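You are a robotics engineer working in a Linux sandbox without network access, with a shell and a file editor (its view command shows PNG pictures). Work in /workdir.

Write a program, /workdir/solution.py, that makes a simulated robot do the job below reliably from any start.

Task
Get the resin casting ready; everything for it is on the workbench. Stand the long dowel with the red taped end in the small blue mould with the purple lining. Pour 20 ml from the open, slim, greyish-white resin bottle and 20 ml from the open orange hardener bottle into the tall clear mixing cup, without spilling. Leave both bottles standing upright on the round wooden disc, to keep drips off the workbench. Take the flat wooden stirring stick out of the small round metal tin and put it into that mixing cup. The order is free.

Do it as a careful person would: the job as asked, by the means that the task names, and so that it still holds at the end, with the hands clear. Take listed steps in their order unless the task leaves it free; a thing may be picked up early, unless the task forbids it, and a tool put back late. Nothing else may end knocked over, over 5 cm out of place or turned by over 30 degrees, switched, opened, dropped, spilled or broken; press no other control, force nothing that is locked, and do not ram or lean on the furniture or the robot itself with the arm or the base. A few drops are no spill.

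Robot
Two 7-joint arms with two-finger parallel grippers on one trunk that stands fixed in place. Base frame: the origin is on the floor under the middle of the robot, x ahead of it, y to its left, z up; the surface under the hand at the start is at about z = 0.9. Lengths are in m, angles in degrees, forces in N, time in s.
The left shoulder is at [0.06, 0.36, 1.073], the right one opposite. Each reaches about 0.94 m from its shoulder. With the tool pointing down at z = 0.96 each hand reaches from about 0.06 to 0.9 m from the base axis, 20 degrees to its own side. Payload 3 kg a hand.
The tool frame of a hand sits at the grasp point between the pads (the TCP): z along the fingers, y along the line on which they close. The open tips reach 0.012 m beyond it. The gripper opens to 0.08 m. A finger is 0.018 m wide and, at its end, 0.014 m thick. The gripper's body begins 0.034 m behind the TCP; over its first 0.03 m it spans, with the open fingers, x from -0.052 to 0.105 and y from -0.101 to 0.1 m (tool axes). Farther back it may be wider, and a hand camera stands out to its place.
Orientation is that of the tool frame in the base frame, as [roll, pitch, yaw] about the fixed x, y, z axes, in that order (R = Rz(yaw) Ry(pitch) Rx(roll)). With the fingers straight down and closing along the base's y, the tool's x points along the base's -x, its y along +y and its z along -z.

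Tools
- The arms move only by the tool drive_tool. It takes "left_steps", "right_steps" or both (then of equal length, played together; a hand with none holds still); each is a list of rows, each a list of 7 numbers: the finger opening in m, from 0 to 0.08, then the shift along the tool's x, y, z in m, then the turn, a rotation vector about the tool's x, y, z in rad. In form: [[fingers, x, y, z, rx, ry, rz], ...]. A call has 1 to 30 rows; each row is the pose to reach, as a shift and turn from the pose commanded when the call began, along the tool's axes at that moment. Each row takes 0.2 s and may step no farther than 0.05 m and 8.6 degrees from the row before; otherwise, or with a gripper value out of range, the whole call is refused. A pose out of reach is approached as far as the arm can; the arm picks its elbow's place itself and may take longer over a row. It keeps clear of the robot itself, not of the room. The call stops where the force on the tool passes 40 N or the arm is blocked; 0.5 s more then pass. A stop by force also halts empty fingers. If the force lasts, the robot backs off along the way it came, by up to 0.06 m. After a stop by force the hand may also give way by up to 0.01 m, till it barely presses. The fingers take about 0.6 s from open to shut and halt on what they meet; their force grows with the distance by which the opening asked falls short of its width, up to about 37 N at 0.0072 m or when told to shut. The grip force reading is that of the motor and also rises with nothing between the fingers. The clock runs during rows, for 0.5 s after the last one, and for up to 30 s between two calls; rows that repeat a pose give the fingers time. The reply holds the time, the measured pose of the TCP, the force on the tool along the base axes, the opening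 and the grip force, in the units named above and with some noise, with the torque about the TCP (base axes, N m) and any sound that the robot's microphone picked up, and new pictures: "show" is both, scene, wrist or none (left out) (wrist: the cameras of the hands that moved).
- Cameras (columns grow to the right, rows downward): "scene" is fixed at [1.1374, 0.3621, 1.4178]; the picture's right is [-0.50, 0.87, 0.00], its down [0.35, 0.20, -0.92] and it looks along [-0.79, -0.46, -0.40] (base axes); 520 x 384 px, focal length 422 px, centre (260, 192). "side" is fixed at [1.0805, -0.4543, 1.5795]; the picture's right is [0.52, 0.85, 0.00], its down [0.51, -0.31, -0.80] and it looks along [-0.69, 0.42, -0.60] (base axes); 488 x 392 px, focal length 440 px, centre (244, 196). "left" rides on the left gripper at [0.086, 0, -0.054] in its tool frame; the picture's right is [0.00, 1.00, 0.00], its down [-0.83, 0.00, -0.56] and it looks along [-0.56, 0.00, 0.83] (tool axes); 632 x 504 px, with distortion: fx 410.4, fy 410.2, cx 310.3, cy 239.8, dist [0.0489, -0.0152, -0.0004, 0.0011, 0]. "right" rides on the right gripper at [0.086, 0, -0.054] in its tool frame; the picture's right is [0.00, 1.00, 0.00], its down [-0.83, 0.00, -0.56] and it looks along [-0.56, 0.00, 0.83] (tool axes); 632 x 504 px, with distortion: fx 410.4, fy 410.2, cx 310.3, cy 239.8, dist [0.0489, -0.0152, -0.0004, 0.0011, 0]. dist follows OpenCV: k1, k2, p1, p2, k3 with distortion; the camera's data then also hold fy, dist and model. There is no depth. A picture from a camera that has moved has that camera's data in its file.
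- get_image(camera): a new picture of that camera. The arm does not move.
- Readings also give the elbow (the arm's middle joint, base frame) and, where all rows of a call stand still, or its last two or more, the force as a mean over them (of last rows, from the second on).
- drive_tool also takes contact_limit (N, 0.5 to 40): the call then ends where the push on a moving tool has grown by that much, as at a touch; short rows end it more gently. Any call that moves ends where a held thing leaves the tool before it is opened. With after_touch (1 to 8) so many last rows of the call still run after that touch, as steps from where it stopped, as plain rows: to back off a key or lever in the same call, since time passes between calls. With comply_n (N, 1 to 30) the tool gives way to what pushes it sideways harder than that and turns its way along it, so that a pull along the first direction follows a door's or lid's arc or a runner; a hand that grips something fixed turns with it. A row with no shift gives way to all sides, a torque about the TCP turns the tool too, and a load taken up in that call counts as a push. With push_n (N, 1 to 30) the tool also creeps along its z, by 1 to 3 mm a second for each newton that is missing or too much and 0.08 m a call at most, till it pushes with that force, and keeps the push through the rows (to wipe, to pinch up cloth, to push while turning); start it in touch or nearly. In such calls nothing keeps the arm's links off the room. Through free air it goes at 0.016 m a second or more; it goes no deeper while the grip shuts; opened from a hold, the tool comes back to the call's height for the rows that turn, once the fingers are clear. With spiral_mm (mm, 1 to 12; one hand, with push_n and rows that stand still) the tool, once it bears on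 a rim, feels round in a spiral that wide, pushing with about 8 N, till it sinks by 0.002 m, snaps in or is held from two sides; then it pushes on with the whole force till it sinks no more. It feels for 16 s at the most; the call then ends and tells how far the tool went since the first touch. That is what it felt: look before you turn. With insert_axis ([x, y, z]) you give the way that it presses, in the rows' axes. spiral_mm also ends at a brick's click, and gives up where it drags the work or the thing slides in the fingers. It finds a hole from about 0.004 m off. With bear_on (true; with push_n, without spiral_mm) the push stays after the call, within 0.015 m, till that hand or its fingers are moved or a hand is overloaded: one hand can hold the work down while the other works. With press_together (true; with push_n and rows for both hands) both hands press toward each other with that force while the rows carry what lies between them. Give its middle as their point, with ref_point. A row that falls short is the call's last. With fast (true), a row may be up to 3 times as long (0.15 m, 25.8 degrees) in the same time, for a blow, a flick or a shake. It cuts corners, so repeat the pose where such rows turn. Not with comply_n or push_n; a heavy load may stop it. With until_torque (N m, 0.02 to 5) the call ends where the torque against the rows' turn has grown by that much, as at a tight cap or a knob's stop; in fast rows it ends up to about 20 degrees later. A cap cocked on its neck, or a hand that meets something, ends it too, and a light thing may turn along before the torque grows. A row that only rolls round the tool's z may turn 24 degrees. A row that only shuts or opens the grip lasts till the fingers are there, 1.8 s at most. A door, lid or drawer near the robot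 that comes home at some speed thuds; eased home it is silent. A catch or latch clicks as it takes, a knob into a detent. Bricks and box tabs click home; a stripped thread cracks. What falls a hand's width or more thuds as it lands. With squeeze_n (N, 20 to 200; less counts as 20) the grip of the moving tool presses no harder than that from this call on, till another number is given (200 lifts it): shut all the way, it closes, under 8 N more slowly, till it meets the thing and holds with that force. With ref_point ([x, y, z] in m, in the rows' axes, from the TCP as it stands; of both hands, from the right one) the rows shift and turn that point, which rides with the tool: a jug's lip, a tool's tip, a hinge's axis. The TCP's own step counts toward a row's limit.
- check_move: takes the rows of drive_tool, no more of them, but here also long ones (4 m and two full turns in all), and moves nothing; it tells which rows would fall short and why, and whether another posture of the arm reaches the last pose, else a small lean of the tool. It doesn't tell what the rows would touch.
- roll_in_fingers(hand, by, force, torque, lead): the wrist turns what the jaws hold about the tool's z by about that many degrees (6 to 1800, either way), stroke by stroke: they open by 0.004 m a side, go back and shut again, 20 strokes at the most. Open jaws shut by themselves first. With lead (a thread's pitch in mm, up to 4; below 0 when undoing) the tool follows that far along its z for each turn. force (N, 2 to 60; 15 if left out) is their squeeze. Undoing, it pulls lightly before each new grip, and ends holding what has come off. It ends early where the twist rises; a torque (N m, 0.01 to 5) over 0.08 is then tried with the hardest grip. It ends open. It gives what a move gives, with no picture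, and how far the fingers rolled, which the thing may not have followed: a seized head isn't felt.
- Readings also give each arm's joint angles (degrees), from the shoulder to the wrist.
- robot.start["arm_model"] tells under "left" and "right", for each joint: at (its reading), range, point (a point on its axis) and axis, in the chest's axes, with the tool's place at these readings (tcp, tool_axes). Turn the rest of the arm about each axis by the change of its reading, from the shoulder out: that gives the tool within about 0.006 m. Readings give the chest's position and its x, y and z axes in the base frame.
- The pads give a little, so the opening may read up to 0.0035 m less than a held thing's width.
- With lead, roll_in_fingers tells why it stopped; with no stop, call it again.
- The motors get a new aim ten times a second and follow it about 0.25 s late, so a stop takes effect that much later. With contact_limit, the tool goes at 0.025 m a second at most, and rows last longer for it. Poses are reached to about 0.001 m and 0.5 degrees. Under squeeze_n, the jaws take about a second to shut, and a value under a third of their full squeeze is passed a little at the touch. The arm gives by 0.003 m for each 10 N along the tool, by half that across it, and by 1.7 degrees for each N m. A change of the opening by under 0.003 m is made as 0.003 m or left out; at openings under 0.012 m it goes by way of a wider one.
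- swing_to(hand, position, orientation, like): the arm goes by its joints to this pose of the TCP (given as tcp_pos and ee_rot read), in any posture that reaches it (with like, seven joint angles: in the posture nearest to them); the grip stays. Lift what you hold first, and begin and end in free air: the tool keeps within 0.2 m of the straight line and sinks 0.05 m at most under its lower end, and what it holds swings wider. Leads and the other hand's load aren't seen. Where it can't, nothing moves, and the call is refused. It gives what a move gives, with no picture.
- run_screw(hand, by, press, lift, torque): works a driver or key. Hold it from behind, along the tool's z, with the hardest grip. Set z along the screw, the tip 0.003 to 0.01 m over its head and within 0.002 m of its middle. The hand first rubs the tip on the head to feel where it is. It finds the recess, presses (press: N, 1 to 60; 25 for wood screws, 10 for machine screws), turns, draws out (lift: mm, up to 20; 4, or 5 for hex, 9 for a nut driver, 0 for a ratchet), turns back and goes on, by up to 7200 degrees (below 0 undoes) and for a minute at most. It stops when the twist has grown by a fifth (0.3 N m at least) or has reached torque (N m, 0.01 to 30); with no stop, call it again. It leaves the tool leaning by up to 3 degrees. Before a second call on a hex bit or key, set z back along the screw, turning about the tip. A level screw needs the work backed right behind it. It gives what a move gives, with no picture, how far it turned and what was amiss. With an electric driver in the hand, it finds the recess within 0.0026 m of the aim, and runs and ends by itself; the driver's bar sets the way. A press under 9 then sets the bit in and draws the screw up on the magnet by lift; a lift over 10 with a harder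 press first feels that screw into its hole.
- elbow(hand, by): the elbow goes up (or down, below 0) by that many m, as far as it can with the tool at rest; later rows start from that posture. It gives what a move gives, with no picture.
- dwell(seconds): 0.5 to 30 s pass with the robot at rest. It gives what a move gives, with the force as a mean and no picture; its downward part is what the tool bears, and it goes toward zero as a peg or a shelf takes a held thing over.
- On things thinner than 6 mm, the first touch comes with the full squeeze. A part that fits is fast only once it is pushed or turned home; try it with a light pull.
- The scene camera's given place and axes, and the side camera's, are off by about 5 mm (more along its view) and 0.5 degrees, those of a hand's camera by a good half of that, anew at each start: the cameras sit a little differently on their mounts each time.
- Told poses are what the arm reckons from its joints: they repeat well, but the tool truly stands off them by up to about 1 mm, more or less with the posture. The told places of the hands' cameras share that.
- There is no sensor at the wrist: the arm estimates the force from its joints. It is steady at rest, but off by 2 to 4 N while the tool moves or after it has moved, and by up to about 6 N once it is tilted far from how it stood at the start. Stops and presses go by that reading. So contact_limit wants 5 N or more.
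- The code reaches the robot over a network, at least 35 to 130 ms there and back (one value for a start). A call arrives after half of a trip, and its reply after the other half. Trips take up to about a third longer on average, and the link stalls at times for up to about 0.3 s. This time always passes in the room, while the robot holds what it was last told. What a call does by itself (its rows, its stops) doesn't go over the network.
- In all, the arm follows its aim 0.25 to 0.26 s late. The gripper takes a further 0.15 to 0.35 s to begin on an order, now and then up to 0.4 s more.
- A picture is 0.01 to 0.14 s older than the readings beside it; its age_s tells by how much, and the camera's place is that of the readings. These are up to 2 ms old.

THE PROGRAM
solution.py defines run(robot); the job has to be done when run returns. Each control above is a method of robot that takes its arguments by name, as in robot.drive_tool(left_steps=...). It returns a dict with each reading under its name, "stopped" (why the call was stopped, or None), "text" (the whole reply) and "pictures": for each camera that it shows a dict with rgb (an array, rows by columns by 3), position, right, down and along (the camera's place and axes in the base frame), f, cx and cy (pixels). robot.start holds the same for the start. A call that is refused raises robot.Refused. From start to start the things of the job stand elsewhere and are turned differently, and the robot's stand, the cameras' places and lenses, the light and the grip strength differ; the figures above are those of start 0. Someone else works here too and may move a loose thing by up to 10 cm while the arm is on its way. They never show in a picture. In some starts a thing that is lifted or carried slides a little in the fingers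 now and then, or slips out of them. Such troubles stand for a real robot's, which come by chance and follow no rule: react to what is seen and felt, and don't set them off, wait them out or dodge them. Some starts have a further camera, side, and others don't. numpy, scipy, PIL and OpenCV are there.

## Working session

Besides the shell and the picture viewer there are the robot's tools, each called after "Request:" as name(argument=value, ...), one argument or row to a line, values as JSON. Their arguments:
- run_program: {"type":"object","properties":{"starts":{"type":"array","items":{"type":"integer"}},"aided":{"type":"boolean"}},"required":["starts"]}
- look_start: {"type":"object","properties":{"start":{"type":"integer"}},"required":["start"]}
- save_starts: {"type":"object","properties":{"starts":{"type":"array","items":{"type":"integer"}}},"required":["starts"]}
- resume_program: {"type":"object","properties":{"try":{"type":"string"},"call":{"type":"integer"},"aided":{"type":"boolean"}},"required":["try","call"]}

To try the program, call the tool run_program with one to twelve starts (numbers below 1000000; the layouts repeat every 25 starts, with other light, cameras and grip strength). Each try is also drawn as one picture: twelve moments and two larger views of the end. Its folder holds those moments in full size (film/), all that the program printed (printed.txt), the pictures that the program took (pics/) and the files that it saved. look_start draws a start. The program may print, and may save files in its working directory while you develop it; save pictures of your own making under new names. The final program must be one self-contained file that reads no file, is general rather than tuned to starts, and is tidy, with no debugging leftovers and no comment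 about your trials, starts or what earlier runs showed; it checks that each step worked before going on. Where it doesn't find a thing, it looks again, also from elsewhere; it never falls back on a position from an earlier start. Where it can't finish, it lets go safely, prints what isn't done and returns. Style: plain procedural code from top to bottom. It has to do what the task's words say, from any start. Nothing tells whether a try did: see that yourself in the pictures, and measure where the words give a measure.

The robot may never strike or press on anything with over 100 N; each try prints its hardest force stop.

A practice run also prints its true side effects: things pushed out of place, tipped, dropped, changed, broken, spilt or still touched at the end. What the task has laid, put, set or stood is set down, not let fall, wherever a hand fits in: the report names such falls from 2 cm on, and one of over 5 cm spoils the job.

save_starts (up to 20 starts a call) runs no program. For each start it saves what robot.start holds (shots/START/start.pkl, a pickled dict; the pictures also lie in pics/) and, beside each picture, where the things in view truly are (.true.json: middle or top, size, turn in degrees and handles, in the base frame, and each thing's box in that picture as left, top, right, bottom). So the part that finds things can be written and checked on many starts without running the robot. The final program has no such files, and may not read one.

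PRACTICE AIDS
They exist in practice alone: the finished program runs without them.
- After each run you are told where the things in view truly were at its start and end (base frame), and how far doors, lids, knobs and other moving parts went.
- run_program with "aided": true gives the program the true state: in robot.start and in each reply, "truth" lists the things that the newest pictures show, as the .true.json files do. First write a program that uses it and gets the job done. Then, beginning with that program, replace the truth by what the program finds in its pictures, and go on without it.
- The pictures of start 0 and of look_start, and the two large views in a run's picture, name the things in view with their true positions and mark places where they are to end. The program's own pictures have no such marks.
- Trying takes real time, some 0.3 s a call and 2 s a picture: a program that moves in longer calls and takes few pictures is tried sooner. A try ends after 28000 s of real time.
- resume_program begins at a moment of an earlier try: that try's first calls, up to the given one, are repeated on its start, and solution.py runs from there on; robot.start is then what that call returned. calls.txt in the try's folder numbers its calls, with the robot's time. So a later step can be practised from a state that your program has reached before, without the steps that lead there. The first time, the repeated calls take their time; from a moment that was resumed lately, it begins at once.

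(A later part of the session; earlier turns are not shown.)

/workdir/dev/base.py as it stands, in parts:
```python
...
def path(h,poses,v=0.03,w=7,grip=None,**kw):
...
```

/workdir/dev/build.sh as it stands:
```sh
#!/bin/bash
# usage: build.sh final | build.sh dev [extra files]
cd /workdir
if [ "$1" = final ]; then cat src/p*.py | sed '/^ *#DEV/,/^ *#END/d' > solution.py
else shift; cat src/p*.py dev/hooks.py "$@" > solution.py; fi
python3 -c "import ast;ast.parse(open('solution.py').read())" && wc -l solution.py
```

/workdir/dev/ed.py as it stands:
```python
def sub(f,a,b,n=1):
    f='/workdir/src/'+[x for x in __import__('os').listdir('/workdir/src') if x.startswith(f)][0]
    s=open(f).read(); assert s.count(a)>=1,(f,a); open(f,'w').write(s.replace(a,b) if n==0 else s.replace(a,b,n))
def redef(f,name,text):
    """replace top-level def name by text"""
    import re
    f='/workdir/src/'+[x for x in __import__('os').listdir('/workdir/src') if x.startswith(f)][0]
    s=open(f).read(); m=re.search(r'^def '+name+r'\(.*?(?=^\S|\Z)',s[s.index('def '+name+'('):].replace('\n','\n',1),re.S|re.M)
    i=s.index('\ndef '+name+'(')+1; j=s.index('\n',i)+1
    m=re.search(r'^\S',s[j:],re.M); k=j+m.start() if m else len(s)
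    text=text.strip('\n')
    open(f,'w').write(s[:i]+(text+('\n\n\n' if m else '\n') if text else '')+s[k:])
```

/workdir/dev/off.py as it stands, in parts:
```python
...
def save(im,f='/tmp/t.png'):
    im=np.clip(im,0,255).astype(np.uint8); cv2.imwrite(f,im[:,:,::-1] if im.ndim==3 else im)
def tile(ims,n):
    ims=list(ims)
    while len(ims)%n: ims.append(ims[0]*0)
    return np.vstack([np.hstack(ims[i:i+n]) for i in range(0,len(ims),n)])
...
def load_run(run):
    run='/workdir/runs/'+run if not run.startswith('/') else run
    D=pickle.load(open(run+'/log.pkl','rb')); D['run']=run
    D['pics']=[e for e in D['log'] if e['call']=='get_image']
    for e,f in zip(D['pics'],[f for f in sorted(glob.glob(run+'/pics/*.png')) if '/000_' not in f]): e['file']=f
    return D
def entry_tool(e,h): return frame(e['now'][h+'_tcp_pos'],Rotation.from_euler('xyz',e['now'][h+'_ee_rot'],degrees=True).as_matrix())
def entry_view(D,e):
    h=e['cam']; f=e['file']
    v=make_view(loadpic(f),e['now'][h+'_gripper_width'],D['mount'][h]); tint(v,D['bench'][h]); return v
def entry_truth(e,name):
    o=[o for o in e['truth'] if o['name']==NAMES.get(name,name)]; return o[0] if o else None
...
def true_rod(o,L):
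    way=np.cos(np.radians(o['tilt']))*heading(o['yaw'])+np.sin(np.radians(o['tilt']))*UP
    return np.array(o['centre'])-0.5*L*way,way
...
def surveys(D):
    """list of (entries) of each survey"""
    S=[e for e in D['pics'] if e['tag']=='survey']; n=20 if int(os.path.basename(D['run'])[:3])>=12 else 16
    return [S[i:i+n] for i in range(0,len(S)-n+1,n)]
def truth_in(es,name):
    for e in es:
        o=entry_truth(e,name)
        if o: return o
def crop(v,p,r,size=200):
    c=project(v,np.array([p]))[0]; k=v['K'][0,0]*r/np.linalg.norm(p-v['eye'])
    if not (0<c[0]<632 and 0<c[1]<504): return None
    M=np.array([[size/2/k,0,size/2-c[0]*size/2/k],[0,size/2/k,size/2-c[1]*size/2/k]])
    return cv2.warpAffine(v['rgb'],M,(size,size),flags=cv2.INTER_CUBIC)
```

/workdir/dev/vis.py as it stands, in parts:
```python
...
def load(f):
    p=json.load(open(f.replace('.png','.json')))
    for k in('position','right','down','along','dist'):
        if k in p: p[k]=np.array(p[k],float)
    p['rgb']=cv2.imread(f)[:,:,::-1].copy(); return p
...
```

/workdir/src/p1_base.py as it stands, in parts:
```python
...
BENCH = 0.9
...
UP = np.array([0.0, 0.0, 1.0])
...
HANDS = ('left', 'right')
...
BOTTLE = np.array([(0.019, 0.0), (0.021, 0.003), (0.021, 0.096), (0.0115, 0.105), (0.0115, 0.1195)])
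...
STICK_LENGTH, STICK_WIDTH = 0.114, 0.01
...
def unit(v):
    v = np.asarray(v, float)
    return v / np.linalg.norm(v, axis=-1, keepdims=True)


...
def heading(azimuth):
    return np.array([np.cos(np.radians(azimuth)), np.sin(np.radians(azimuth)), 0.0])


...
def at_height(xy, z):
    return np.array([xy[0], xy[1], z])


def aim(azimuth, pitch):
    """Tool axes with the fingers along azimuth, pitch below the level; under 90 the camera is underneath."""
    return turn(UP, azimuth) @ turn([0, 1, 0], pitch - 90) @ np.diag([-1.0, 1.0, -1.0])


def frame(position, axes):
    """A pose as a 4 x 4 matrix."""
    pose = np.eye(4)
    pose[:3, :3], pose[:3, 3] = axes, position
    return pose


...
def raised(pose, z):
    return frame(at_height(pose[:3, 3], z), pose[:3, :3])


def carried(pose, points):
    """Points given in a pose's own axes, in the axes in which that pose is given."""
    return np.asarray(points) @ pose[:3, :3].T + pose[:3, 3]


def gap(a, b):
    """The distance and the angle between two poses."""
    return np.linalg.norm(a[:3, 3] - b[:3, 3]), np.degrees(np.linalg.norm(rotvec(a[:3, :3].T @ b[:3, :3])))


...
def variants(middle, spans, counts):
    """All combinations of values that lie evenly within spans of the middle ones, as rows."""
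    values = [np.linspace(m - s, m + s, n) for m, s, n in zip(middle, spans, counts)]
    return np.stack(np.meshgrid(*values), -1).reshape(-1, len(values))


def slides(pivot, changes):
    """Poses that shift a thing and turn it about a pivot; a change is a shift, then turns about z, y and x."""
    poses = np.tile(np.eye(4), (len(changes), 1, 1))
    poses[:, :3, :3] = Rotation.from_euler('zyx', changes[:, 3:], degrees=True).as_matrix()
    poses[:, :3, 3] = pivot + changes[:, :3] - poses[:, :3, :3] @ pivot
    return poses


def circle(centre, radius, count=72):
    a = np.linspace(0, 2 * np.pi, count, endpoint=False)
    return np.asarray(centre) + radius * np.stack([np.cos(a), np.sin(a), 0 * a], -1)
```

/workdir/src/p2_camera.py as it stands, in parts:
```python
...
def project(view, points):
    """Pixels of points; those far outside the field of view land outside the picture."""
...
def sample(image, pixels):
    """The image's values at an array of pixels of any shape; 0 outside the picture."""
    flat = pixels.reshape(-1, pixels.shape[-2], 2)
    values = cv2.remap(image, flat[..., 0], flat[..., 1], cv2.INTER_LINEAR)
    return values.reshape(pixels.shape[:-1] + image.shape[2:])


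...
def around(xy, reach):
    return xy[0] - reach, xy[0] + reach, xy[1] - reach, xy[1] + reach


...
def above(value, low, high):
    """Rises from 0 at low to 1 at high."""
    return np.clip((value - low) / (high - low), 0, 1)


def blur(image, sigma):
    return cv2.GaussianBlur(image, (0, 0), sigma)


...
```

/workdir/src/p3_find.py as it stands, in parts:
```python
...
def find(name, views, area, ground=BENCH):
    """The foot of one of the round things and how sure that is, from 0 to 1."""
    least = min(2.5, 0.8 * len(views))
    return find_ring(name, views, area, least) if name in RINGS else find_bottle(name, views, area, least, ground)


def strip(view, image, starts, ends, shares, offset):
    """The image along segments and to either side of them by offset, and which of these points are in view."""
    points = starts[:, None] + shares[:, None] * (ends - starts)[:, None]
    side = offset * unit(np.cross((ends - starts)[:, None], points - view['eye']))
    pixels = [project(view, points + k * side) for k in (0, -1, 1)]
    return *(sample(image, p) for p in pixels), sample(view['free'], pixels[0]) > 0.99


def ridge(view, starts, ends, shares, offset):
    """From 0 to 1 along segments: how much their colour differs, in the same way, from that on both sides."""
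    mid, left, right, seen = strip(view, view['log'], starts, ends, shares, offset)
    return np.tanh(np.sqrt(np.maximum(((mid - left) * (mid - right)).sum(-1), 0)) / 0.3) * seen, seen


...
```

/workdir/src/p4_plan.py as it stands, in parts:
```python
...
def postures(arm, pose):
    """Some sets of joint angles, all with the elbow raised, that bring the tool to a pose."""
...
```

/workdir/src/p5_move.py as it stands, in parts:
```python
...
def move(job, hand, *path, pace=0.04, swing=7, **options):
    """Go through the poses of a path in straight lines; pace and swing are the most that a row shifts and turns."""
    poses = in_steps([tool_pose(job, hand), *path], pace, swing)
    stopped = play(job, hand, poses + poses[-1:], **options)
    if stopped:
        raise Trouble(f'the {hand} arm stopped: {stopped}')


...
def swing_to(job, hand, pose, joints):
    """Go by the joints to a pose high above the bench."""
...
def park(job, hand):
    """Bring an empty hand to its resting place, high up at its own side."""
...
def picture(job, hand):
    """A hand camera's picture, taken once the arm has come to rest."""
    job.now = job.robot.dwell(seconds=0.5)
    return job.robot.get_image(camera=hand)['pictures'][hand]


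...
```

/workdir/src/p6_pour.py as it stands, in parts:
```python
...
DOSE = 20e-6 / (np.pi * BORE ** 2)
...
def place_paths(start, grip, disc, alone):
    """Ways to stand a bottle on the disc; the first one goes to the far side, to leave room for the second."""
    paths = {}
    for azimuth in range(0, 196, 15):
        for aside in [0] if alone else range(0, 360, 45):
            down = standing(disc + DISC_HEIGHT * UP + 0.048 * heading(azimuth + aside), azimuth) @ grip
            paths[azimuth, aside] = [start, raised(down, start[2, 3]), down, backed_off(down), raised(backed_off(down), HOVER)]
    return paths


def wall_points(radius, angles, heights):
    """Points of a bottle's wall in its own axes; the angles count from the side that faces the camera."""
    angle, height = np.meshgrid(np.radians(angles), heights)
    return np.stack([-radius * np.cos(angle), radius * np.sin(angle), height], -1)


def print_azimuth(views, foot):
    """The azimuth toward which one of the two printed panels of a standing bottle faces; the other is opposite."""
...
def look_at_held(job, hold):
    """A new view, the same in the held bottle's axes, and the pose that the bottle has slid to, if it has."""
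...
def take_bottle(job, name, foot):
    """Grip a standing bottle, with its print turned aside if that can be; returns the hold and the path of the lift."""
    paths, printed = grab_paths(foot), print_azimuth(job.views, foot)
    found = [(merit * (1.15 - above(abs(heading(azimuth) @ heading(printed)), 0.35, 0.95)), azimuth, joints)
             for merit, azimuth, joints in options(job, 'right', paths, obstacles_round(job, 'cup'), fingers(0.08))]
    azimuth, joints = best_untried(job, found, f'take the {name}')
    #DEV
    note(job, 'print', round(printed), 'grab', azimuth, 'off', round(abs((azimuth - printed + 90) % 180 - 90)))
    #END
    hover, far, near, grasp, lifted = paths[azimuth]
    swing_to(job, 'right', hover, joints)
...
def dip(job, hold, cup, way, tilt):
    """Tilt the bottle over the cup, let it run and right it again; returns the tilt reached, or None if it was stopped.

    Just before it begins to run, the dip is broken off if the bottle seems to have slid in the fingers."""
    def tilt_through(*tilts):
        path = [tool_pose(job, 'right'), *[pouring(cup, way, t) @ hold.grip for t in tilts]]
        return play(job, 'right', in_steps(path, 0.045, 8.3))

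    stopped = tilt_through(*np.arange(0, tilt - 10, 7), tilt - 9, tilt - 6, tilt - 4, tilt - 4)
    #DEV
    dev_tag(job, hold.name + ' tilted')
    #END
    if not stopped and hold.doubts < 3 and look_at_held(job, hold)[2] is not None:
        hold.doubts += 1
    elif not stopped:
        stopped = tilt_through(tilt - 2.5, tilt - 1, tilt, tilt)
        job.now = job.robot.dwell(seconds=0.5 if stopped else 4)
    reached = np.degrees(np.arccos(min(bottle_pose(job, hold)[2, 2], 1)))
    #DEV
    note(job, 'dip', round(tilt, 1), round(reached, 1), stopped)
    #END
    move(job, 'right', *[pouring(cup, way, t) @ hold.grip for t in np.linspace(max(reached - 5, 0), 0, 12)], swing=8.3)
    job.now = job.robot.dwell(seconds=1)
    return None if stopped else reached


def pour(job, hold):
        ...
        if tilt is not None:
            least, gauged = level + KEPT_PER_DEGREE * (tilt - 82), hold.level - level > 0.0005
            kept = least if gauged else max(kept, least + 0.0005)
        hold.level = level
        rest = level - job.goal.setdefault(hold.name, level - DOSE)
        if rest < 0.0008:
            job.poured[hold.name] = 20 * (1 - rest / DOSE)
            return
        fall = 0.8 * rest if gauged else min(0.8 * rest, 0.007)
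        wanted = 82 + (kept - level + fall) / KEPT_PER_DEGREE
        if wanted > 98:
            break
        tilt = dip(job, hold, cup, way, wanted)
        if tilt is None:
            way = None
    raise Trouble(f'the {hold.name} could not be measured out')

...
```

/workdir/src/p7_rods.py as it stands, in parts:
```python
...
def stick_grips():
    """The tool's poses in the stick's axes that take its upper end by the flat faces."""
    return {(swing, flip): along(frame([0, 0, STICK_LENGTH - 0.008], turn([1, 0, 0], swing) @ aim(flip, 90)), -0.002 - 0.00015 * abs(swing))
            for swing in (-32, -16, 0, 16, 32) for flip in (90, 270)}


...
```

View /tmp/t.png

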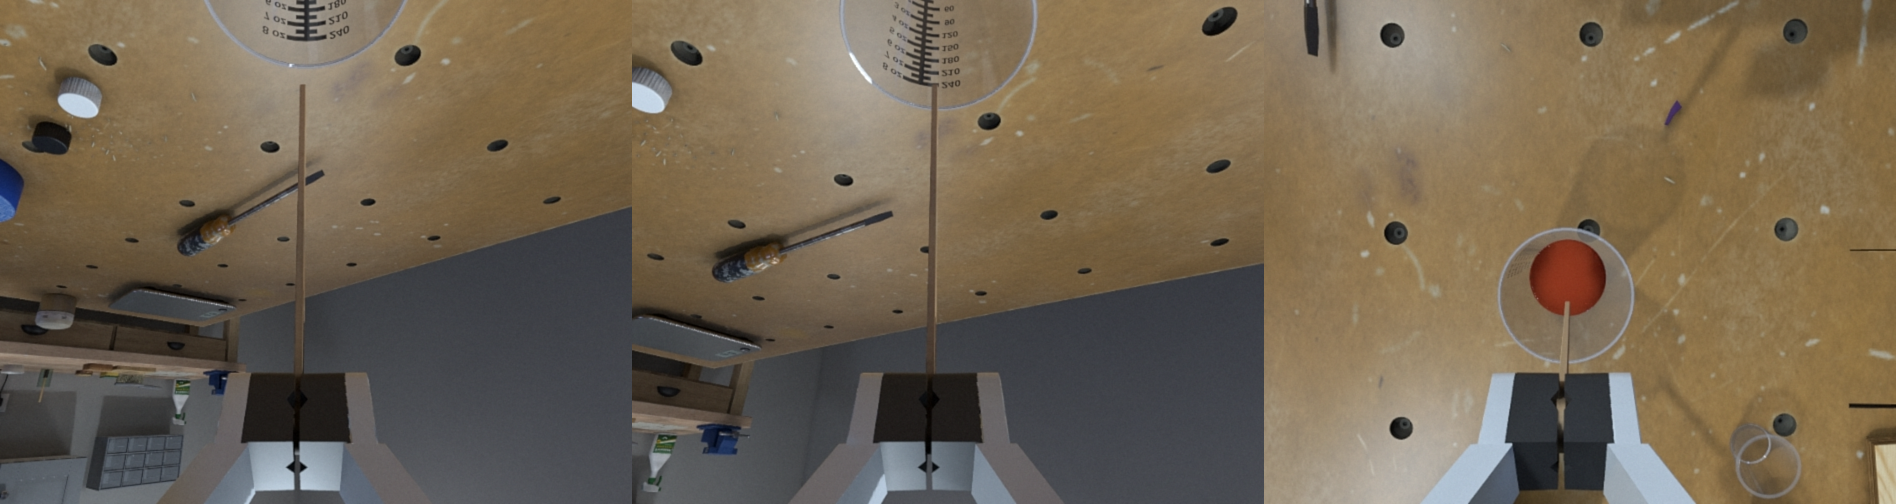

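```bash
cd /workdir && cat > /tmp/c5.py <<'E'
exec(open('/workdir/dev/off.py').read())
for run in [os.path.dirname(f) for f in sorted(glob.glob('/workdir/runs/01[234]_start*/log.pkl'))]:
    D=load_run(run); out=[]
    for e in [e for e in D['pics'] if e['tag']=='stick over'][:2]:
        h=e['cam']; tool=entry_tool(e,h); o=entry_truth(e,'stick')
        if not o or o['tilt']<70: continue
        v=entry_view(D,e); foot,way=true_rod(o,STICK_LENGTH)
        P=foot+np.linspace(0.005,0.06,12)[:,None]*way
        best=None
        for d in np.linspace(-0.003,0.003,13):
            Q=P+d*tool[:3,1]; r=ridge(v,Q[:1],Q[-1:],np.linspace(0,1,12),0.003)[0].mean()
            if best is None or r>best[0]: best=(r,Q)
        px=project(v,best[1][None]); out.append([np.median(sample(v[k],px)).round(2) for k in('red','yellow','light')])
    print(os.path.basename(run),np.array(out).round(2).tolist() and np.array(out,float).round(2).tolist())
D=load_run('014_start53'); e=[e for e in D['pics'] if e['tag']=='stick over'][1]; v=entry_view(D,e)
for r in (20,40,60,75): c=285+np.argmin(v['light'][r,285:305]); print([round(float(v[k][r,c]),2) for k in('red','yellow','light')])
E
python3 /tmp/c5.py
```

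```text
012_start26 [[-0.01, -0.08, 0.33]]
012_start27 [[-0.03, -0.09, 0.41]]
012_start28 [[0.11, 0.01, -0.48]]
012_start30 [[-0.03, -0.08, 0.31]]
012_start31 [[-0.0, -0.09, 0.29]]
012_start32 [[-0.02, -0.08, 0.4]]
012_start36 [[0.03, -0.02, -0.01]]
013_start37 [[-0.03, -0.08, 0.35]]
013_start38 [[-0.03, -0.07, 0.3]]
013_start39 [[-0.02, -0.08, 0.3]]
013_start50 [[-0.03, -0.08, 0.32]]
013_start54 [[-0.02, -0.09, 0.27]]
013_start58 [[0.0, -0.07, 0.29]]
013_start59 [[0.08, -0.01, -0.37]]
013_start60 [[-0.03, -0.09, 0.45]]
014_start51 [[-0.01, -0.08, 0.39], [0.01, -0.06, 0.33]]
014_start52 [[-0.04, -0.09, 0.48], [-0.01, -0.05, 0.21]]
014_start53 [[0.07, -0.05, -0.37], [0.06, -0.08, -0.45]]
014_start55 [[-0.01, -0.07, 0.31]]
014_start56 [[0.0, -0.08, 0.28], [0.01, -0.07, 0.26]]
014_start57 [[-0.02, -0.08, 0.3], [-0.01, -0.06, 0.22]]
014_start61 [[0.05, -0.02, -0.21]]
014_start62 [[-0.03, -0.09, 0.37], [-0.01, -0.07, 0.22]]
[-0.05, -0.18, -0.81]
[-0.04, -0.2, -0.86]
[-0.07, -0.2, -0.9]
[-0.08, -0.26, -0.97]
```

```bash
cd /workdir && cat > /tmp/e.py <<'E'
exec(open('/workdir/dev/ed.py').read())
redef('p7','stick_in_hand','''
def stick_in_hand(view, tool, grip):
    """The tool's pose in the held stick's axes, by where the hand's camera sees the stick end, and how sure that is."""
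    poses = tool @ slides(np.zeros(3), variants(np.zeros(6), (0, 0, 0, 0, 30, 2), (1, 1, 1, 1, 61, 11))) @ np.linalg.inv(grip)
    line = poses[:, :3, 3], poses[:, :3, 3] + STICK_LENGTH * poses[:, :3, 2], np.linspace(-0.25, 0.55, 65)
    colour = strip(view, view['log'], *line, 0)[0]
    alike = above(np.linalg.norm(colour - np.median(colour[:, 21:], 1)[:, None], axis=-1), 0.7, 0.35)
    shown = (ridge(view, *line, 0.003)[0] * alike).reshape(61, 11, -1)
    score = shown[..., 22:41].mean(-1).max(1) - shown[..., :19].mean(-1).max(1)
    return np.linalg.inv(poses[11 * np.argmax(score) + 5]) @ tool, float(score.max())
''')
E
python3 /tmp/e.py; cat > /tmp/c3.py <<'E'
exec(open('/workdir/dev/off.py').read())
for run in [os.path.dirname(f) for f in sorted(glob.glob('/workdir/runs/01[234]_start*/log.pkl'))]:
    D=load_run(run); out=[]
    for e in [e for e in D['pics'] if e['tag']=='stick over'][:3]:
        h=e['cam']; tool=entry_tool(e,h); o=entry_truth(e,'stick')
        if not o or o['tilt']<70 or e['now'][h+'_gripper_width']>0.005: continue
        G=stick_grips(); k=max(G,key=lambda k:(tool@np.linalg.inv(G[k]))[2,2]); grip=G[k]
        v=entry_view(D,e); held,score=stick_in_hand(v,tool,grip)
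        err=lambda g:((carried(np.linalg.inv(tool@np.linalg.inv(g)),o['centre'])-[0,0,STICK_LENGTH/2])*1000).round(1)[1]
        out.append(f'{k} {score:.2f} {err(grip)}>{err(held)}')
    print(os.path.basename(run),*out,sep=' | ')
E
python3 /tmp/c3.py
```

```text
012_start26 | (-16, 90) 0.99 -9.5>0.5
012_start27 | (-16, 90) 1.00 -6.4>2.1
012_start28 | (-32, 270) 0.95 -8.9>-1.9
012_start30 | (-16, 90) 1.00 -8.0>2.3
012_start31 | (-16, 90) 1.00 -6.2>1.2
012_start32 | (-16, 90) 1.00 -10.6>1.7
012_start36 | (-32, 270) 0.54 -8.0>-5.0
013_start37 | (-16, 90) 1.00 -6.0>2.3
013_start38 | (-16, 90) 1.00 -6.0>1.2
013_start39 | (-16, 90) 1.00 -6.0>2.4
013_start50 | (-16, 90) 0.99 -5.8>1.0
013_start54 | (-16, 90) 1.00 -8.2>2.1
013_start58 | (-16, 90) 0.99 -4.7>0.6
013_start59 | (-32, 270) 0.88 -9.9>-3.1
013_start60 | (-16, 90) 0.95 -12.6>1.8
014_start51 | (-16, 90) 1.00 -6.6>1.2 | (0, 90) 0.91 8.2>2.1
014_start52 | (-16, 90) 0.95 -10.6>2.4 | (0, 90) 0.81 2.9>2.9
014_start53 | (-32, 270) 0.84 -7.2>-0.6 | (-32, 270) 0.67 -7.7>-16.7 | (-32, 90) 0.99 -0.5>1.3
014_start55 | (-16, 90) 0.98 -0.4>3.1
014_start56 | (-16, 90) 0.99 -2.1>2.5 | (-16, 90) 0.87 -2.1>2.5
014_start57 | (-16, 90) 0.98 -4.2>1.0 | (-16, 90) 0.81 -4.2>1.0
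014_start61 | (-32, 270) 0.67 -5.9>-0.3
014_start62 | (-16, 90) 1.00 -6.9>2.5 | (0, 90) 0.78 6.3>1.6
```

```bash
cd /workdir && cat > /tmp/c6.py <<'E'
exec(open('/workdir/dev/off.py').read())
D=load_run('014_start53'); e=[e for e in D['pics'] if e['tag']=='stick over'][1]; v=entry_view(D,e); tool=entry_tool(e,'left'); grip=stick_grips()[-32,270]
poses = tool @ slides(np.zeros(3), variants(np.zeros(6), (0, 0, 0, 0, 30, 2), (1, 1, 1, 1, 61, 11))) @ np.linalg.inv(grip)
line = poses[:, :3, 3], poses[:, :3, 3] + STICK_LENGTH * poses[:, :3, 2], np.linspace(-0.25, 0.55, 65)
colour = strip(v, v['log'], *line, 0)[0]
dist=np.linalg.norm(colour - np.median(colour[:, 21:], 1)[:, None], axis=-1)
alike = above(dist, 0.7, 0.35)
shown = (ridge(v, *line, 0.003)[0] * alike).reshape(61, 11, -1)
a,b=shown[..., 22:41].mean(-1).max(1) , shown[..., :19].mean(-1).max(1)
print(np.c_[np.arange(-30,31),a,b,project(v,poses[None,5::11,:3,3])[0]][18:46:2].round(2))
k=11*39+np.argmax(shown[39,:,22:41].mean(-1)); print(dist[k,20:].round(1))
save(cv2.resize(v['rgb'][:130,250:350],None,fx=6,fy=6))
E
python3 /tmp/c6.py
```

```text
[[-12.     0.99   0.61 302.61 113.08]
 [-10.     0.99   0.39 302.49 104.04]
 [ -8.     0.99   0.47 302.35  94.83]
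 [ -6.     0.99   0.43 302.21  85.44]
 [ -4.     0.89   0.43 302.05  75.85]
 [ -2.     0.75   0.49 301.89  66.05]
 [  0.     0.7    0.55 301.71  56.01]
 [  2.     0.55   0.3  301.52  45.72]
 [  4.     0.49   0.25 301.31  35.16]
 [  6.     0.51   0.13 301.09  24.29]
 [  8.     0.59   0.04 300.86  13.1 ]
 [ 10.     0.67   0.   300.6    1.55]
 [ 12.     0.65   0.   300.32 -10.39]
 [ 14.     0.55   0.   300.03 -22.75]]
[0.1 0.  0.  0.  0.1 0.  0.  0.  0.  0.  0.  0.1 0.  0.1 0.1 0.1 0.1 0.  0.  0.1 0.  0.1 0.  0.2 0.1 0.1 0.  0.  0.  0.1 0.1 0.1 0.1 0.1 0.1 0.  0.1 0.1 0.1 0.2 0.2 0.2 0.2 0.2 0.2]
```

View /tmp/t.png

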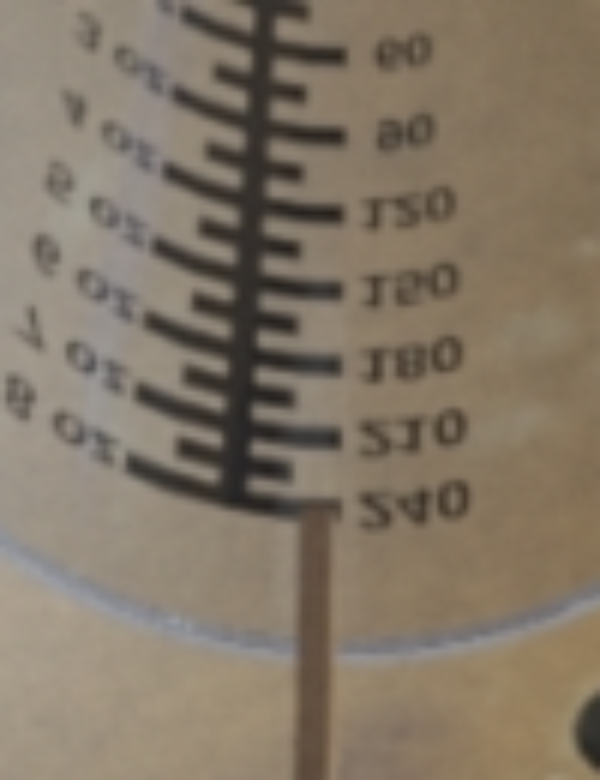

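```bash
cd /workdir && cat > /tmp/e.py <<'E'
exec(open('/workdir/dev/ed.py').read())
sub('p7',"score = shown[..., 22:41].mean(-1).max(1) - shown[..., :19].mean(-1).max(1)","score = shown[..., 22:41].mean(-1).max(1) ** 3 - shown[..., :19].mean(-1).max(1)")
E
python3 /tmp/e.py; python3 /tmp/c3.py | grep -E '270|014'
```

```text
012_start28 | (-32, 270) 0.95 -8.9>-1.9
012_start36 | (-32, 270) 0.29 -8.0>-1.0
013_start59 | (-32, 270) 0.87 -9.9>-3.1
014_start51 | (-16, 90) 0.99 -6.6>1.2 | (0, 90) 0.83 8.2>2.1
014_start52 | (-16, 90) 0.95 -10.6>2.4 | (0, 90) 0.59 2.9>1.9
014_start53 | (-32, 270) 0.82 -7.2>-0.6 | (-32, 270) 0.58 -7.7>-3.1 | (-32, 90) 0.96 -0.5>1.3
014_start55 | (-16, 90) 0.94 -0.4>3.1
014_start56 | (-16, 90) 0.96 -2.1>2.5 | (-16, 90) 0.75 -2.1>2.5
014_start57 | (-16, 90) 0.96 -4.2>1.0 | (-16, 90) 0.65 -4.2>1.0
014_start61 | (-32, 270) 0.41 -5.9>-0.3
014_start62 | (-16, 90) 1.00 -6.9>2.5 | (0, 90) 0.57 6.3>1.6
```

```bash
cd /workdir && cat > /tmp/c7.py <<'E'
exec(open('/workdir/dev/off.py').read())
D=load_run('014_start51'); es=[e for e in D['pics'] if e['tag']=='hardener level']
ims=[entry_view(D,e)['rgb'][:400,130:500] for e in (es[1],es[3],es[4],es[5],es[7])]
save(tile(ims,5))
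E
python3 /tmp/c7.py
```

```text
(no output)
```

View /tmp/t.png

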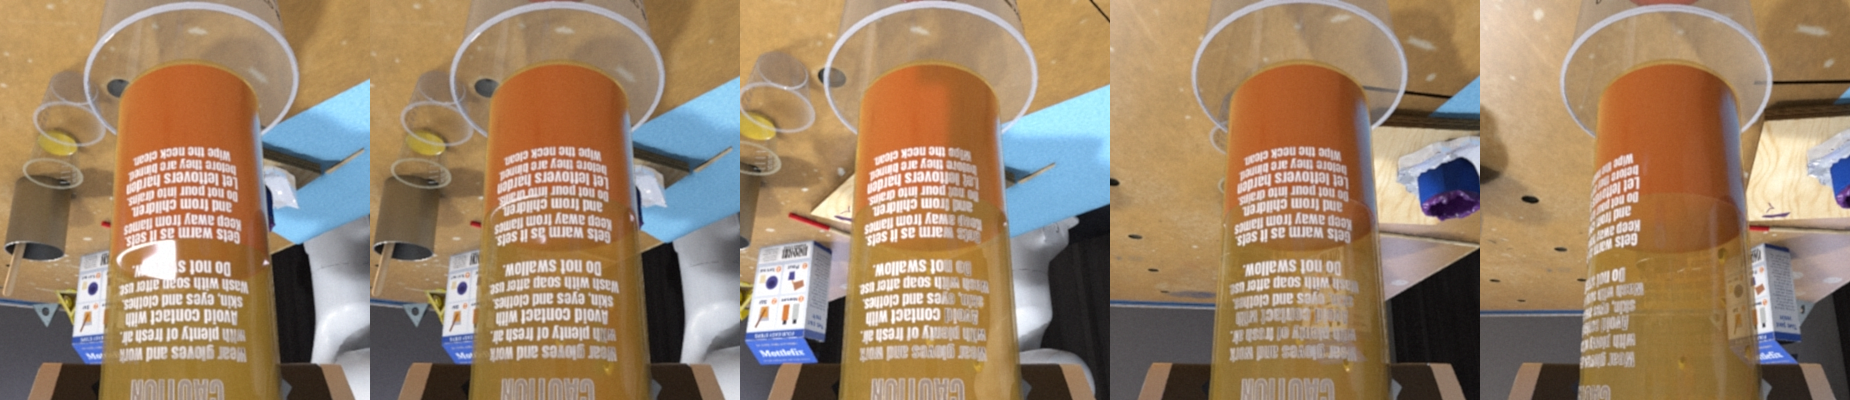

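```bash
cd /workdir && cat > /tmp/c8.py <<'E'
exec(open('/workdir/dev/off.py').read())
# cache wall unwraps for print estimation
out={}
for run in [os.path.dirname(f) for f in sorted(glob.glob('/workdir/runs/01[234]_start*/log.pkl'))]:
    D=load_run(run); es=surveys(D)[0]; V=[entry_view(D,e) for e in es]; line=[]
    for name in('resin','hardener'):
        o=truth_in(es,name); foot=at_height(o['centre'],BENCH)
        a=print_azimuth(V,foot); line.append(round((a-o['yaw']+90)%180-90))
    print(os.path.basename(run),line,end='; ')
E
python3 /tmp/c8.py
```

```text
012_start26 [-47, 70]; 012_start27 [-28, 88]; 012_start28 [-37, -21]; 012_start30 [-38, -57]; 012_start31 [-37, -81]; 012_start32 [-39, -88]; 012_start36 [-42, 0]; 013_start37 [-32, -89]; 013_start38 [-39, -17]; 013_start39 [-40, 23]; 013_start50 [-29, 13]; 013_start54 [-44, 11]; 013_start58 [-31, -31]; 013_start59 [-27, -18]; 013_start60 [-55, 8]; 014_start51 [-45, 67]; 014_start52 [-23, -86]; 014_start53 [-41, -27]; 014_start55 [-36, -59]; 014_start56 [-36, -62]; 014_start57 [-47, -77]; 014_start61 [-45, 3]; 014_start62 [-34, -79]; 
```

```bash
cd /workdir && cat > /tmp/c9.py <<'E'
exec(open('/workdir/dev/off.py').read())
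out={}
wall = wall_points(BOTTLE[1, 0], np.arange(0, 360, 2), np.arange(0.096, 0.0, -0.001)); nrm=unit(wall[0]*[1,1,0])
for run in [os.path.dirname(f) for f in sorted(glob.glob('/workdir/runs/01[234]_start*/log.pkl'))]:
    D=load_run(run); es=surveys(D)[0]; V=[entry_view(D,e) for e in es]
    o=truth_in(es,'hardener'); foot=at_height(o['centre'],BENCH)
    small=[]
    for v in V:
        px=project(v,foot+wall)
        if sample(v['free'],px).min()>0.99:
            x0,y0=np.maximum(px.reshape(-1,2).min(0).astype(int)-25,0); x1,y1=px.reshape(-1,2).max(0).astype(int)+25
            w={k:(v[k][y0:y1,x0:x1].copy() if k in('rgb','log','free','red','yellow','light') else v[k]) for k in v}
            w['K']=v['K'].copy(); w['K'][0,2]-=x0; w['K'][1,2]-=y0; small.append(w)
    out[os.path.basename(run)]=(small,foot,o['yaw'])
pickle.dump(out,open('/tmp/hard.pkl','wb'))
rows=[]
for k in ['014_start51','012_start27','014_start52','013_start50']:
    V,foot,yaw=out[k]; V=sorted(V,key=lambda v:np.linalg.norm(v['eye']-foot))[:6]; ims=[]
    for v in V:
        im=sample(v['rgb'],project(v,foot+wall)); im[:,nrm@unit((v['eye']-foot)*[1,1,0])<0.3]=0
        c=np.argmax(nrm@heading(yaw)); im[:6,c]=255; im[:6,(c+90)%180]=255
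        ims.append(cv2.resize(im,None,fx=1.7,fy=2))
    while len(ims)<6: ims.append(ims[0]*0)
    rows.append(np.hstack(ims))
save(np.vstack(rows))
E
python3 /tmp/c9.py
```

```text
(no output)
```

View /tmp/t.png

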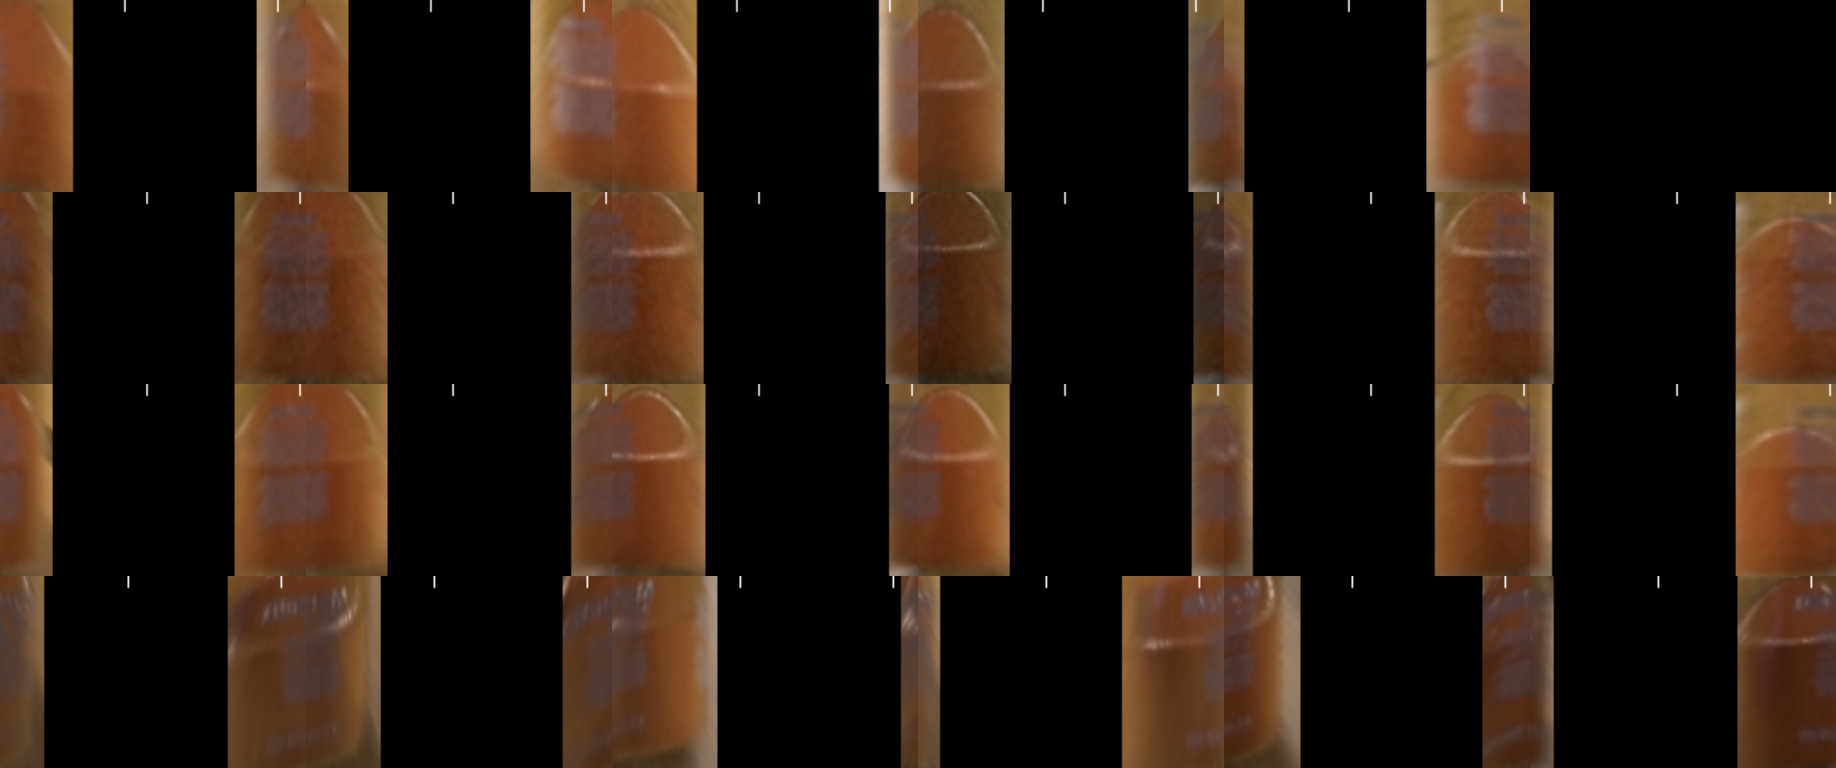

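```bash
cd /workdir && cat > /tmp/e.py <<'E'
exec(open('/workdir/dev/ed.py').read())
redef('p6','print_azimuth','''
def print_azimuth(name, views, foot):
    """The azimuth toward which one of the two printed panels of a standing bottle faces; the other is opposite."""
    wall = wall_points(BOTTLE[1, 0], np.arange(0, 360, 5), np.arange(0.036, 0.086, 0.002))
    out, total = unit(wall[0] * [1, 1, 0]), 0
    for view in views:
        pixels, blue = project(view, foot + wall), view['log'][..., 2]
        seen = (out @ unit((view['eye'] - foot) * [1, 1, 0]) > 0.55) & (sample(view['free'], pixels).min(0) > 0.99)
        if seen.sum() > 4:
            ink = blur(np.abs(blue - blur(blue, 2)), 1) if name == 'resin' else -view['yellow']
            inked = np.median(sample(ink, pixels), 0)[seen]
            total += (inked - inked.mean()) @ (out[seen] @ [1, 1j, 0]) ** 2
    return np.degrees(np.angle(total)) / 2
''')
sub('p6','print_azimuth(job.views, foot)','print_azimuth(name, job.views, foot)')
E
python3 /tmp/e.py; cat > /tmp/c10.py <<'E'
exec(open('/workdir/dev/off.py').read())
out=pickle.load(open('/tmp/hard.pkl','rb'))
print([round((print_azimuth('hardener',V,foot)-yaw+90)%180-90) for V,foot,yaw in out.values()])
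E
python3 /tmp/c10.py
```

```text
[1, 4, -12, 0, 4, -3, -46, -19, -9, -46, -28, -15, 7, -27, -40, -1, 6, -13, 2, 5, -4, -50, -21]
```

```bash
cd /workdir && cat > /tmp/c10.py <<'E'
exec(open('/workdir/dev/off.py').read())
import re
out=pickle.load(open('/tmp/hard.pkl','rb')); R=[]
for k,(V,foot,yaw) in out.items():
    t=open(f'/workdir/runs/{k}/dev.txt').read(); i=t.find('take the hardener')
    if i<0: continue
    t=t[i:]; az=int(re.search(r'grab (-?\d+)',t).group(1)); j=t.find('on the disc'); L=re.findall(r'level [\d.]+ score ([\d.]+) rival ([\d.-]+)',t[:j])
    R.append((round((az-yaw+180)%360-180),k[9:],yaw,round((print_azimuth('hardener',V,foot)-yaw+90)%180-90),len(V),min([float(a) for a,b in L] or [0]),round(min([float(a)/max(float(b),.01) for a,b in L] or [0]),1)))
for r in sorted(R): print(r)
E
python3 /tmp/c10.py
```

```text
(-129, '28', 99.0, -12, 6, 0.88, 2.0)
(-129, '53', 99.0, -13, 6, 1.21, 3.3)
(-117, '39', 162.0, -46, 7, 1.41, 4.2)
(-115, '58', 70.0, 7, 6, 1.84, 2.9)
(-100, '59', -125.0, -27, 6, 1.3, 3.2)
(-66, '36', -174.0, -46, 8, 0.69, 1.7)
(-66, '61', -174.0, -50, 6, 0.57, 1.7)
(-55, '60', 160.0, -40, 7, 1.27, 2.6)
(-33, '26', 33.0, 1, 5, 0.85, 1.8)
(-13, '32', -32.0, -3, 7, 0.81, 1.8)
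(-3, '51', 33.0, -1, 5, 0.31, 1.2)
(2, '57', -32.0, -4, 8, 0.59, 1.8)
(8, '27', 7.0, 4, 6, 0.83, 1.9)
(23, '52', 7.0, 6, 6, 0.71, 1.9)
(35, '37', -50.0, -19, 7, 1.19, 3.4)
(35, '62', -50.0, -21, 7, 1.4, 4.0)
(60, '31', 15.0, 4, 5, 1.73, 3.5)
(60, '56', 15.0, 5, 5, 1.89, 3.0)
(66, '30', 39.0, 0, 8, 1.7, 2.4)
(66, '55', 39.0, 2, 8, 1.84, 2.9)
(95, '38', -35.0, -9, 7, 1.2, 3.0)
(105, '50', -150.0, -28, 7, 0, 0)
(132, '54', -72.0, -15, 6, 0.88, 2.3)
```

```bash
cd /workdir && cat > /tmp/e.py <<'E'
exec(open('/workdir/dev/ed.py').read())
sub('p6',"""    if not stopped and hold.doubts < 3 and look_at_held(job, hold)[2] is not None:
""","""    moved = None if stopped or hold.doubts > 2 else look_at_held(job, hold)[2]
    if moved is not None and max(np.divide(gap(moved, np.eye(4)), (0.002, 0.6))) > 1:
""")
sub('p6',"fall = 0.8 * rest if gauged else min(0.8 * rest, 0.007)","fall = min(0.8 * rest - 0.0002, DOSE if gauged else 0.007)")
E
python3 /tmp/e.py; cat > /tmp/v1.py <<'E'
exec(open('/workdir/dev/off.py').read())
ims=[]
for run in ['014_start52','014_start55','014_start56','014_start57','014_start61','014_start62','013_start37']:
    D=load_run(run); es=surveys(D)[2]; V=[entry_view(D,e) for e in es]
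    cup=find('cup',V,around(truth_in(es,'cup')['centre'],0.01))[0]
    E=[]
    for v in V:
        m=blur(v['red'],0.5); c=project(v,np.array([cup+0.01*UP]))[0]
        if sample(v['free'],project(v,circle(cup,0.04)[None])).min()<0.99: continue
        a=np.linspace(0,2*np.pi,90,endpoint=False); r=np.arange(5,70,0.25)
        P=(c+r[None,:,None]*np.stack([np.cos(a),np.sin(a)],-1)[:,None]).astype(np.float32)
        prof=sample(m,P); g=-ndimage.gaussian_filter1d(prof,3,axis=1,order=1); k=g.argmax(1); ok=(prof[:,0]>0.3)
        E.append((v,P[np.arange(90),k][ok]))
    def mis(x):
        out=[]
        for v,pts in E:
            c=cup+[x[0],x[1],0]
            hull=cv2.convexHull(project(v,np.vstack([circle(c+x[2]*UP,x[3],180),circle(c+x[4]*UP,x[5],180)])))
            out+=[cv2.pointPolygonTest(hull,(float(p[0]),float(p[1])),True) for p in pts]
        return np.array(out)
    x=np.array([0,0,0.018,0.027,0.002,0.026])
    for fs in(2,0.4): x=least_squares(lambda y:mis(y-1),x+1,loss='cauchy',f_scale=fs,x_scale=0.001,diff_step=5e-5).x-1
    vol=np.pi*(x[2]-x[4])/3*(x[3]**2+x[3]*x[5]+x[5]**2)*1e6
    print(run,len(E),(x*1000).round(1),round(vol,1),open(f'/workdir/runs/{run}/dev.txt').read().split('real')[-1].strip()[:50])
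    v=min((v for v,_ in E),key=lambda v:unit(v['eye']-cup)[2]); ims.append(crop(v,cup+0.03*UP,0.06,260))
save(tile(ims,7))
E
python3 /tmp/v1.py
```

```text
014_start52 8 [ 0.2 -0.7 17.4 27.5  3.7 26.4] 31.2 2445 {'resin': 22.4, 'hardener': 20.1} undone []
014_start55 4 [-0.4 -1.1 19.5 26.4  3.4 24.4] 32.4 2567 {'resin': 19.4, 'hardener': 19.9} undone []
014_start56 8 [ 0.8 -0.5 18.1 27.3  2.8 24.7] 32.4 2566 {'resin': 20.6, 'hardener': 20.4} undone []
014_start57 10 [-0.  -0.4 17.4 27.9  4.7 26. ] 28.9 2597 {'resin': 19.9, 'hardener': 19.9} undone []
014_start61 9 [ 0.1  0.3 16.9 28.1  3.5 25.8] 30.5 4083 {'resin': 20.4, 'hardener': 20.4} undone []
014_start62 8 [ 0.8 -0.3 18.3 27.9 -0.5 22.7] 37.8 2562 {'resin': 21.4, 'hardener': 21.4} undone []
013_start37 8 [-0.1 -0.1 17.  27.9  0.7 22.7] 33.0 2119 {'resin': 21.9, 'hardener': 19.6} undone []
```

View /tmp/t.png

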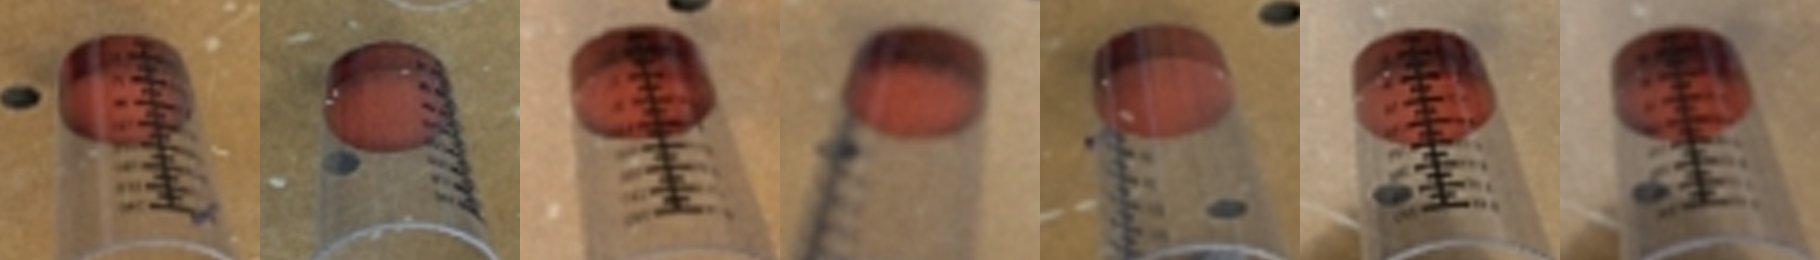

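```bash
cd /workdir && cat > /tmp/v2.py <<'E'
exec(open('/workdir/dev/off.py').read())
for run in ['014_start52','014_start56','014_start57','014_start62']:
    D=load_run(run); es=surveys(D)[2]; V=[entry_view(D,e) for e in es]; o=truth_in(es,'cup'); cup=at_height(o['centre'],BENCH)
    A=np.arange(0,360,3); tot=np.zeros(len(A))
    for v in V:
        P=np.array([[cup+(0.026+0.0115*h/0.0945)*heading(a)+h*UP for a in A] for h in np.arange(0.04,0.075,0.002)])
        px=project(v,P)
        if sample(v['free'],px).min()>0.99: tot+=np.median(sample(v['light'],px),0)
    print(run,o,A[tot.argmin()],es[0]['n'],[ (e['n'],e['call']) for e in D['log'] if es[0]['n']-8<e['n']<es[0]['n']][:3])
E
python3 /tmp/v2.py; cat dev/x2.py | head -30
```

```text
014_start52 {'name': 'mixing cup', 'centre': [0.59, -0.132, 0.947], 'size': [0.074, 0.073, 0.095], 'yaw': -138.0, 'tilt': 0, 'foot_top_z': [0.9, 0.995]} 75 241 [(234, 'drive_tool'), (235, 'drive_tool'), (236, 'drive_tool')]
014_start56 {'name': 'mixing cup', 'centre': [0.636, -0.034, 0.947], 'size': [0.074, 0.073, 0.095], 'yaw': 24.0, 'tilt': 0, 'foot_top_z': [0.9, 0.995]} 237 249 [(242, 'drive_tool'), (243, 'drive_tool'), (244, 'drive_tool')]
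014_start57 {'name': 'mixing cup', 'centre': [0.69, -0.022, 0.947], 'size': [0.074, 0.073, 0.095], 'yaw': 29.0, 'tilt': 0, 'foot_top_z': [0.9, 0.995]} 243 260 [(253, 'drive_tool'), (254, 'drive_tool'), (255, 'drive_tool')]
014_start62 {'name': 'mixing cup', 'centre': [0.635, -0.078, 0.947], 'size': [0.074, 0.073, 0.095], 'yaw': 28.0, 'tilt': 0, 'foot_top_z': [0.9, 0.995]} 243 250 [(243, 'drive_tool'), (244, 'drive_tool'), (245, 'drive_tool')]

def variant(n):
    import fcntl
    with open('/workdir/dev/counter', 'a+') as f:
        fcntl.flock(f, fcntl.LOCK_EX); f.seek(0); k = len(f.read()); f.write('x')
    return k % n
def layout_of(job):
    import json, glob
    c = job.robot.T['mixing cup']['centre']; h = job.robot.T['resin bottle']['centre']
    for s in range(15):
        T = {o['name']: o for f in glob.glob(f'/workdir/shots/{s}/pics/*.true.json') for o in json.load(open(f))['things']}
        if np.abs(np.subtract(T['mixing cup']['centre'], c)).max() < 0.003: return s, T
def true_rod(o, L):
    way = np.cos(np.radians(o['tilt'])) * heading(o['yaw']) + np.sin(np.radians(o['tilt'])) * UP
    return np.array(o['centre']) - 0.5 * L * way, way
def peek(job, tag, cam='scene'):
    dev_tag(job, tag); job.robot.get_image(camera=cam)
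    d, m = job.robot.T['taped dowel'], job.robot.T['silicone mould']
    f, w = true_rod(d, DOWEL_LENGTH)
    note(job, tag, 'dowel', d['centre'], d['tilt'], d['yaw'], d['foot_top_z'], 'mould', m['centre'], m['tilt'])
def work(job):
    global TIP_ASIDE, DOWEL_LEAN, TIP_HEIGHT
    s, T = layout_of(job)
    job.clutter = pickle.load(open(f'/workdir/dev/clutter_{s}.pkl', 'rb'))
    job.found = {n: at_height(T[NAMES[n]]['centre'], BENCH) for n in ('cup', 'tin', 'mould')}
    V = [(0.012, 37), (0.012, 33), (0.012, 41), (0.015, 41), (0.015, 45), (0.009, 33), (0.012, 29), (0.018, 41)]
    TIP_ASIDE, DOWEL_LEAN = V[variant(len(V))]
    print('layout', s, TIP_ASIDE, DOWEL_LEAN)
    for hand in HANDS: park(job, hand)
    f, w = true_rod(T['taped dowel'], DOWEL_LENGTH); d = rod_pose(f + w * DOWEL_LENGTH, -w)
```

```bash
cd /workdir && cat > dev/x3.py <<'E'

def work(job):
    cup = np.array(CUP)
    job.opening['right'] = 0.08
    for hand in HANDS: park(job, hand)
    poses = [frame(cup - d * heading(az) + h * UP, aim(az, p)) for az, d, h, p in ((AZ, 0.06, 0.075, 55), (AZ, 0.10, 0.065, 50), (AZ + 25, 0.08, 0.07, 55))]
    high = raised(poses[0], 1.2)
    swing_to(job, 'right', high, postures(job.arm['right'], high)[0])
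    for pose in poses:
        move(job, 'right', pose, pace=0.02); picture(job, 'right')
CUP, AZ = [0.636, -0.034, 0.9], 57
E
dev/build.sh dev dev/x3.py
```

```text
1798 solution.py
```

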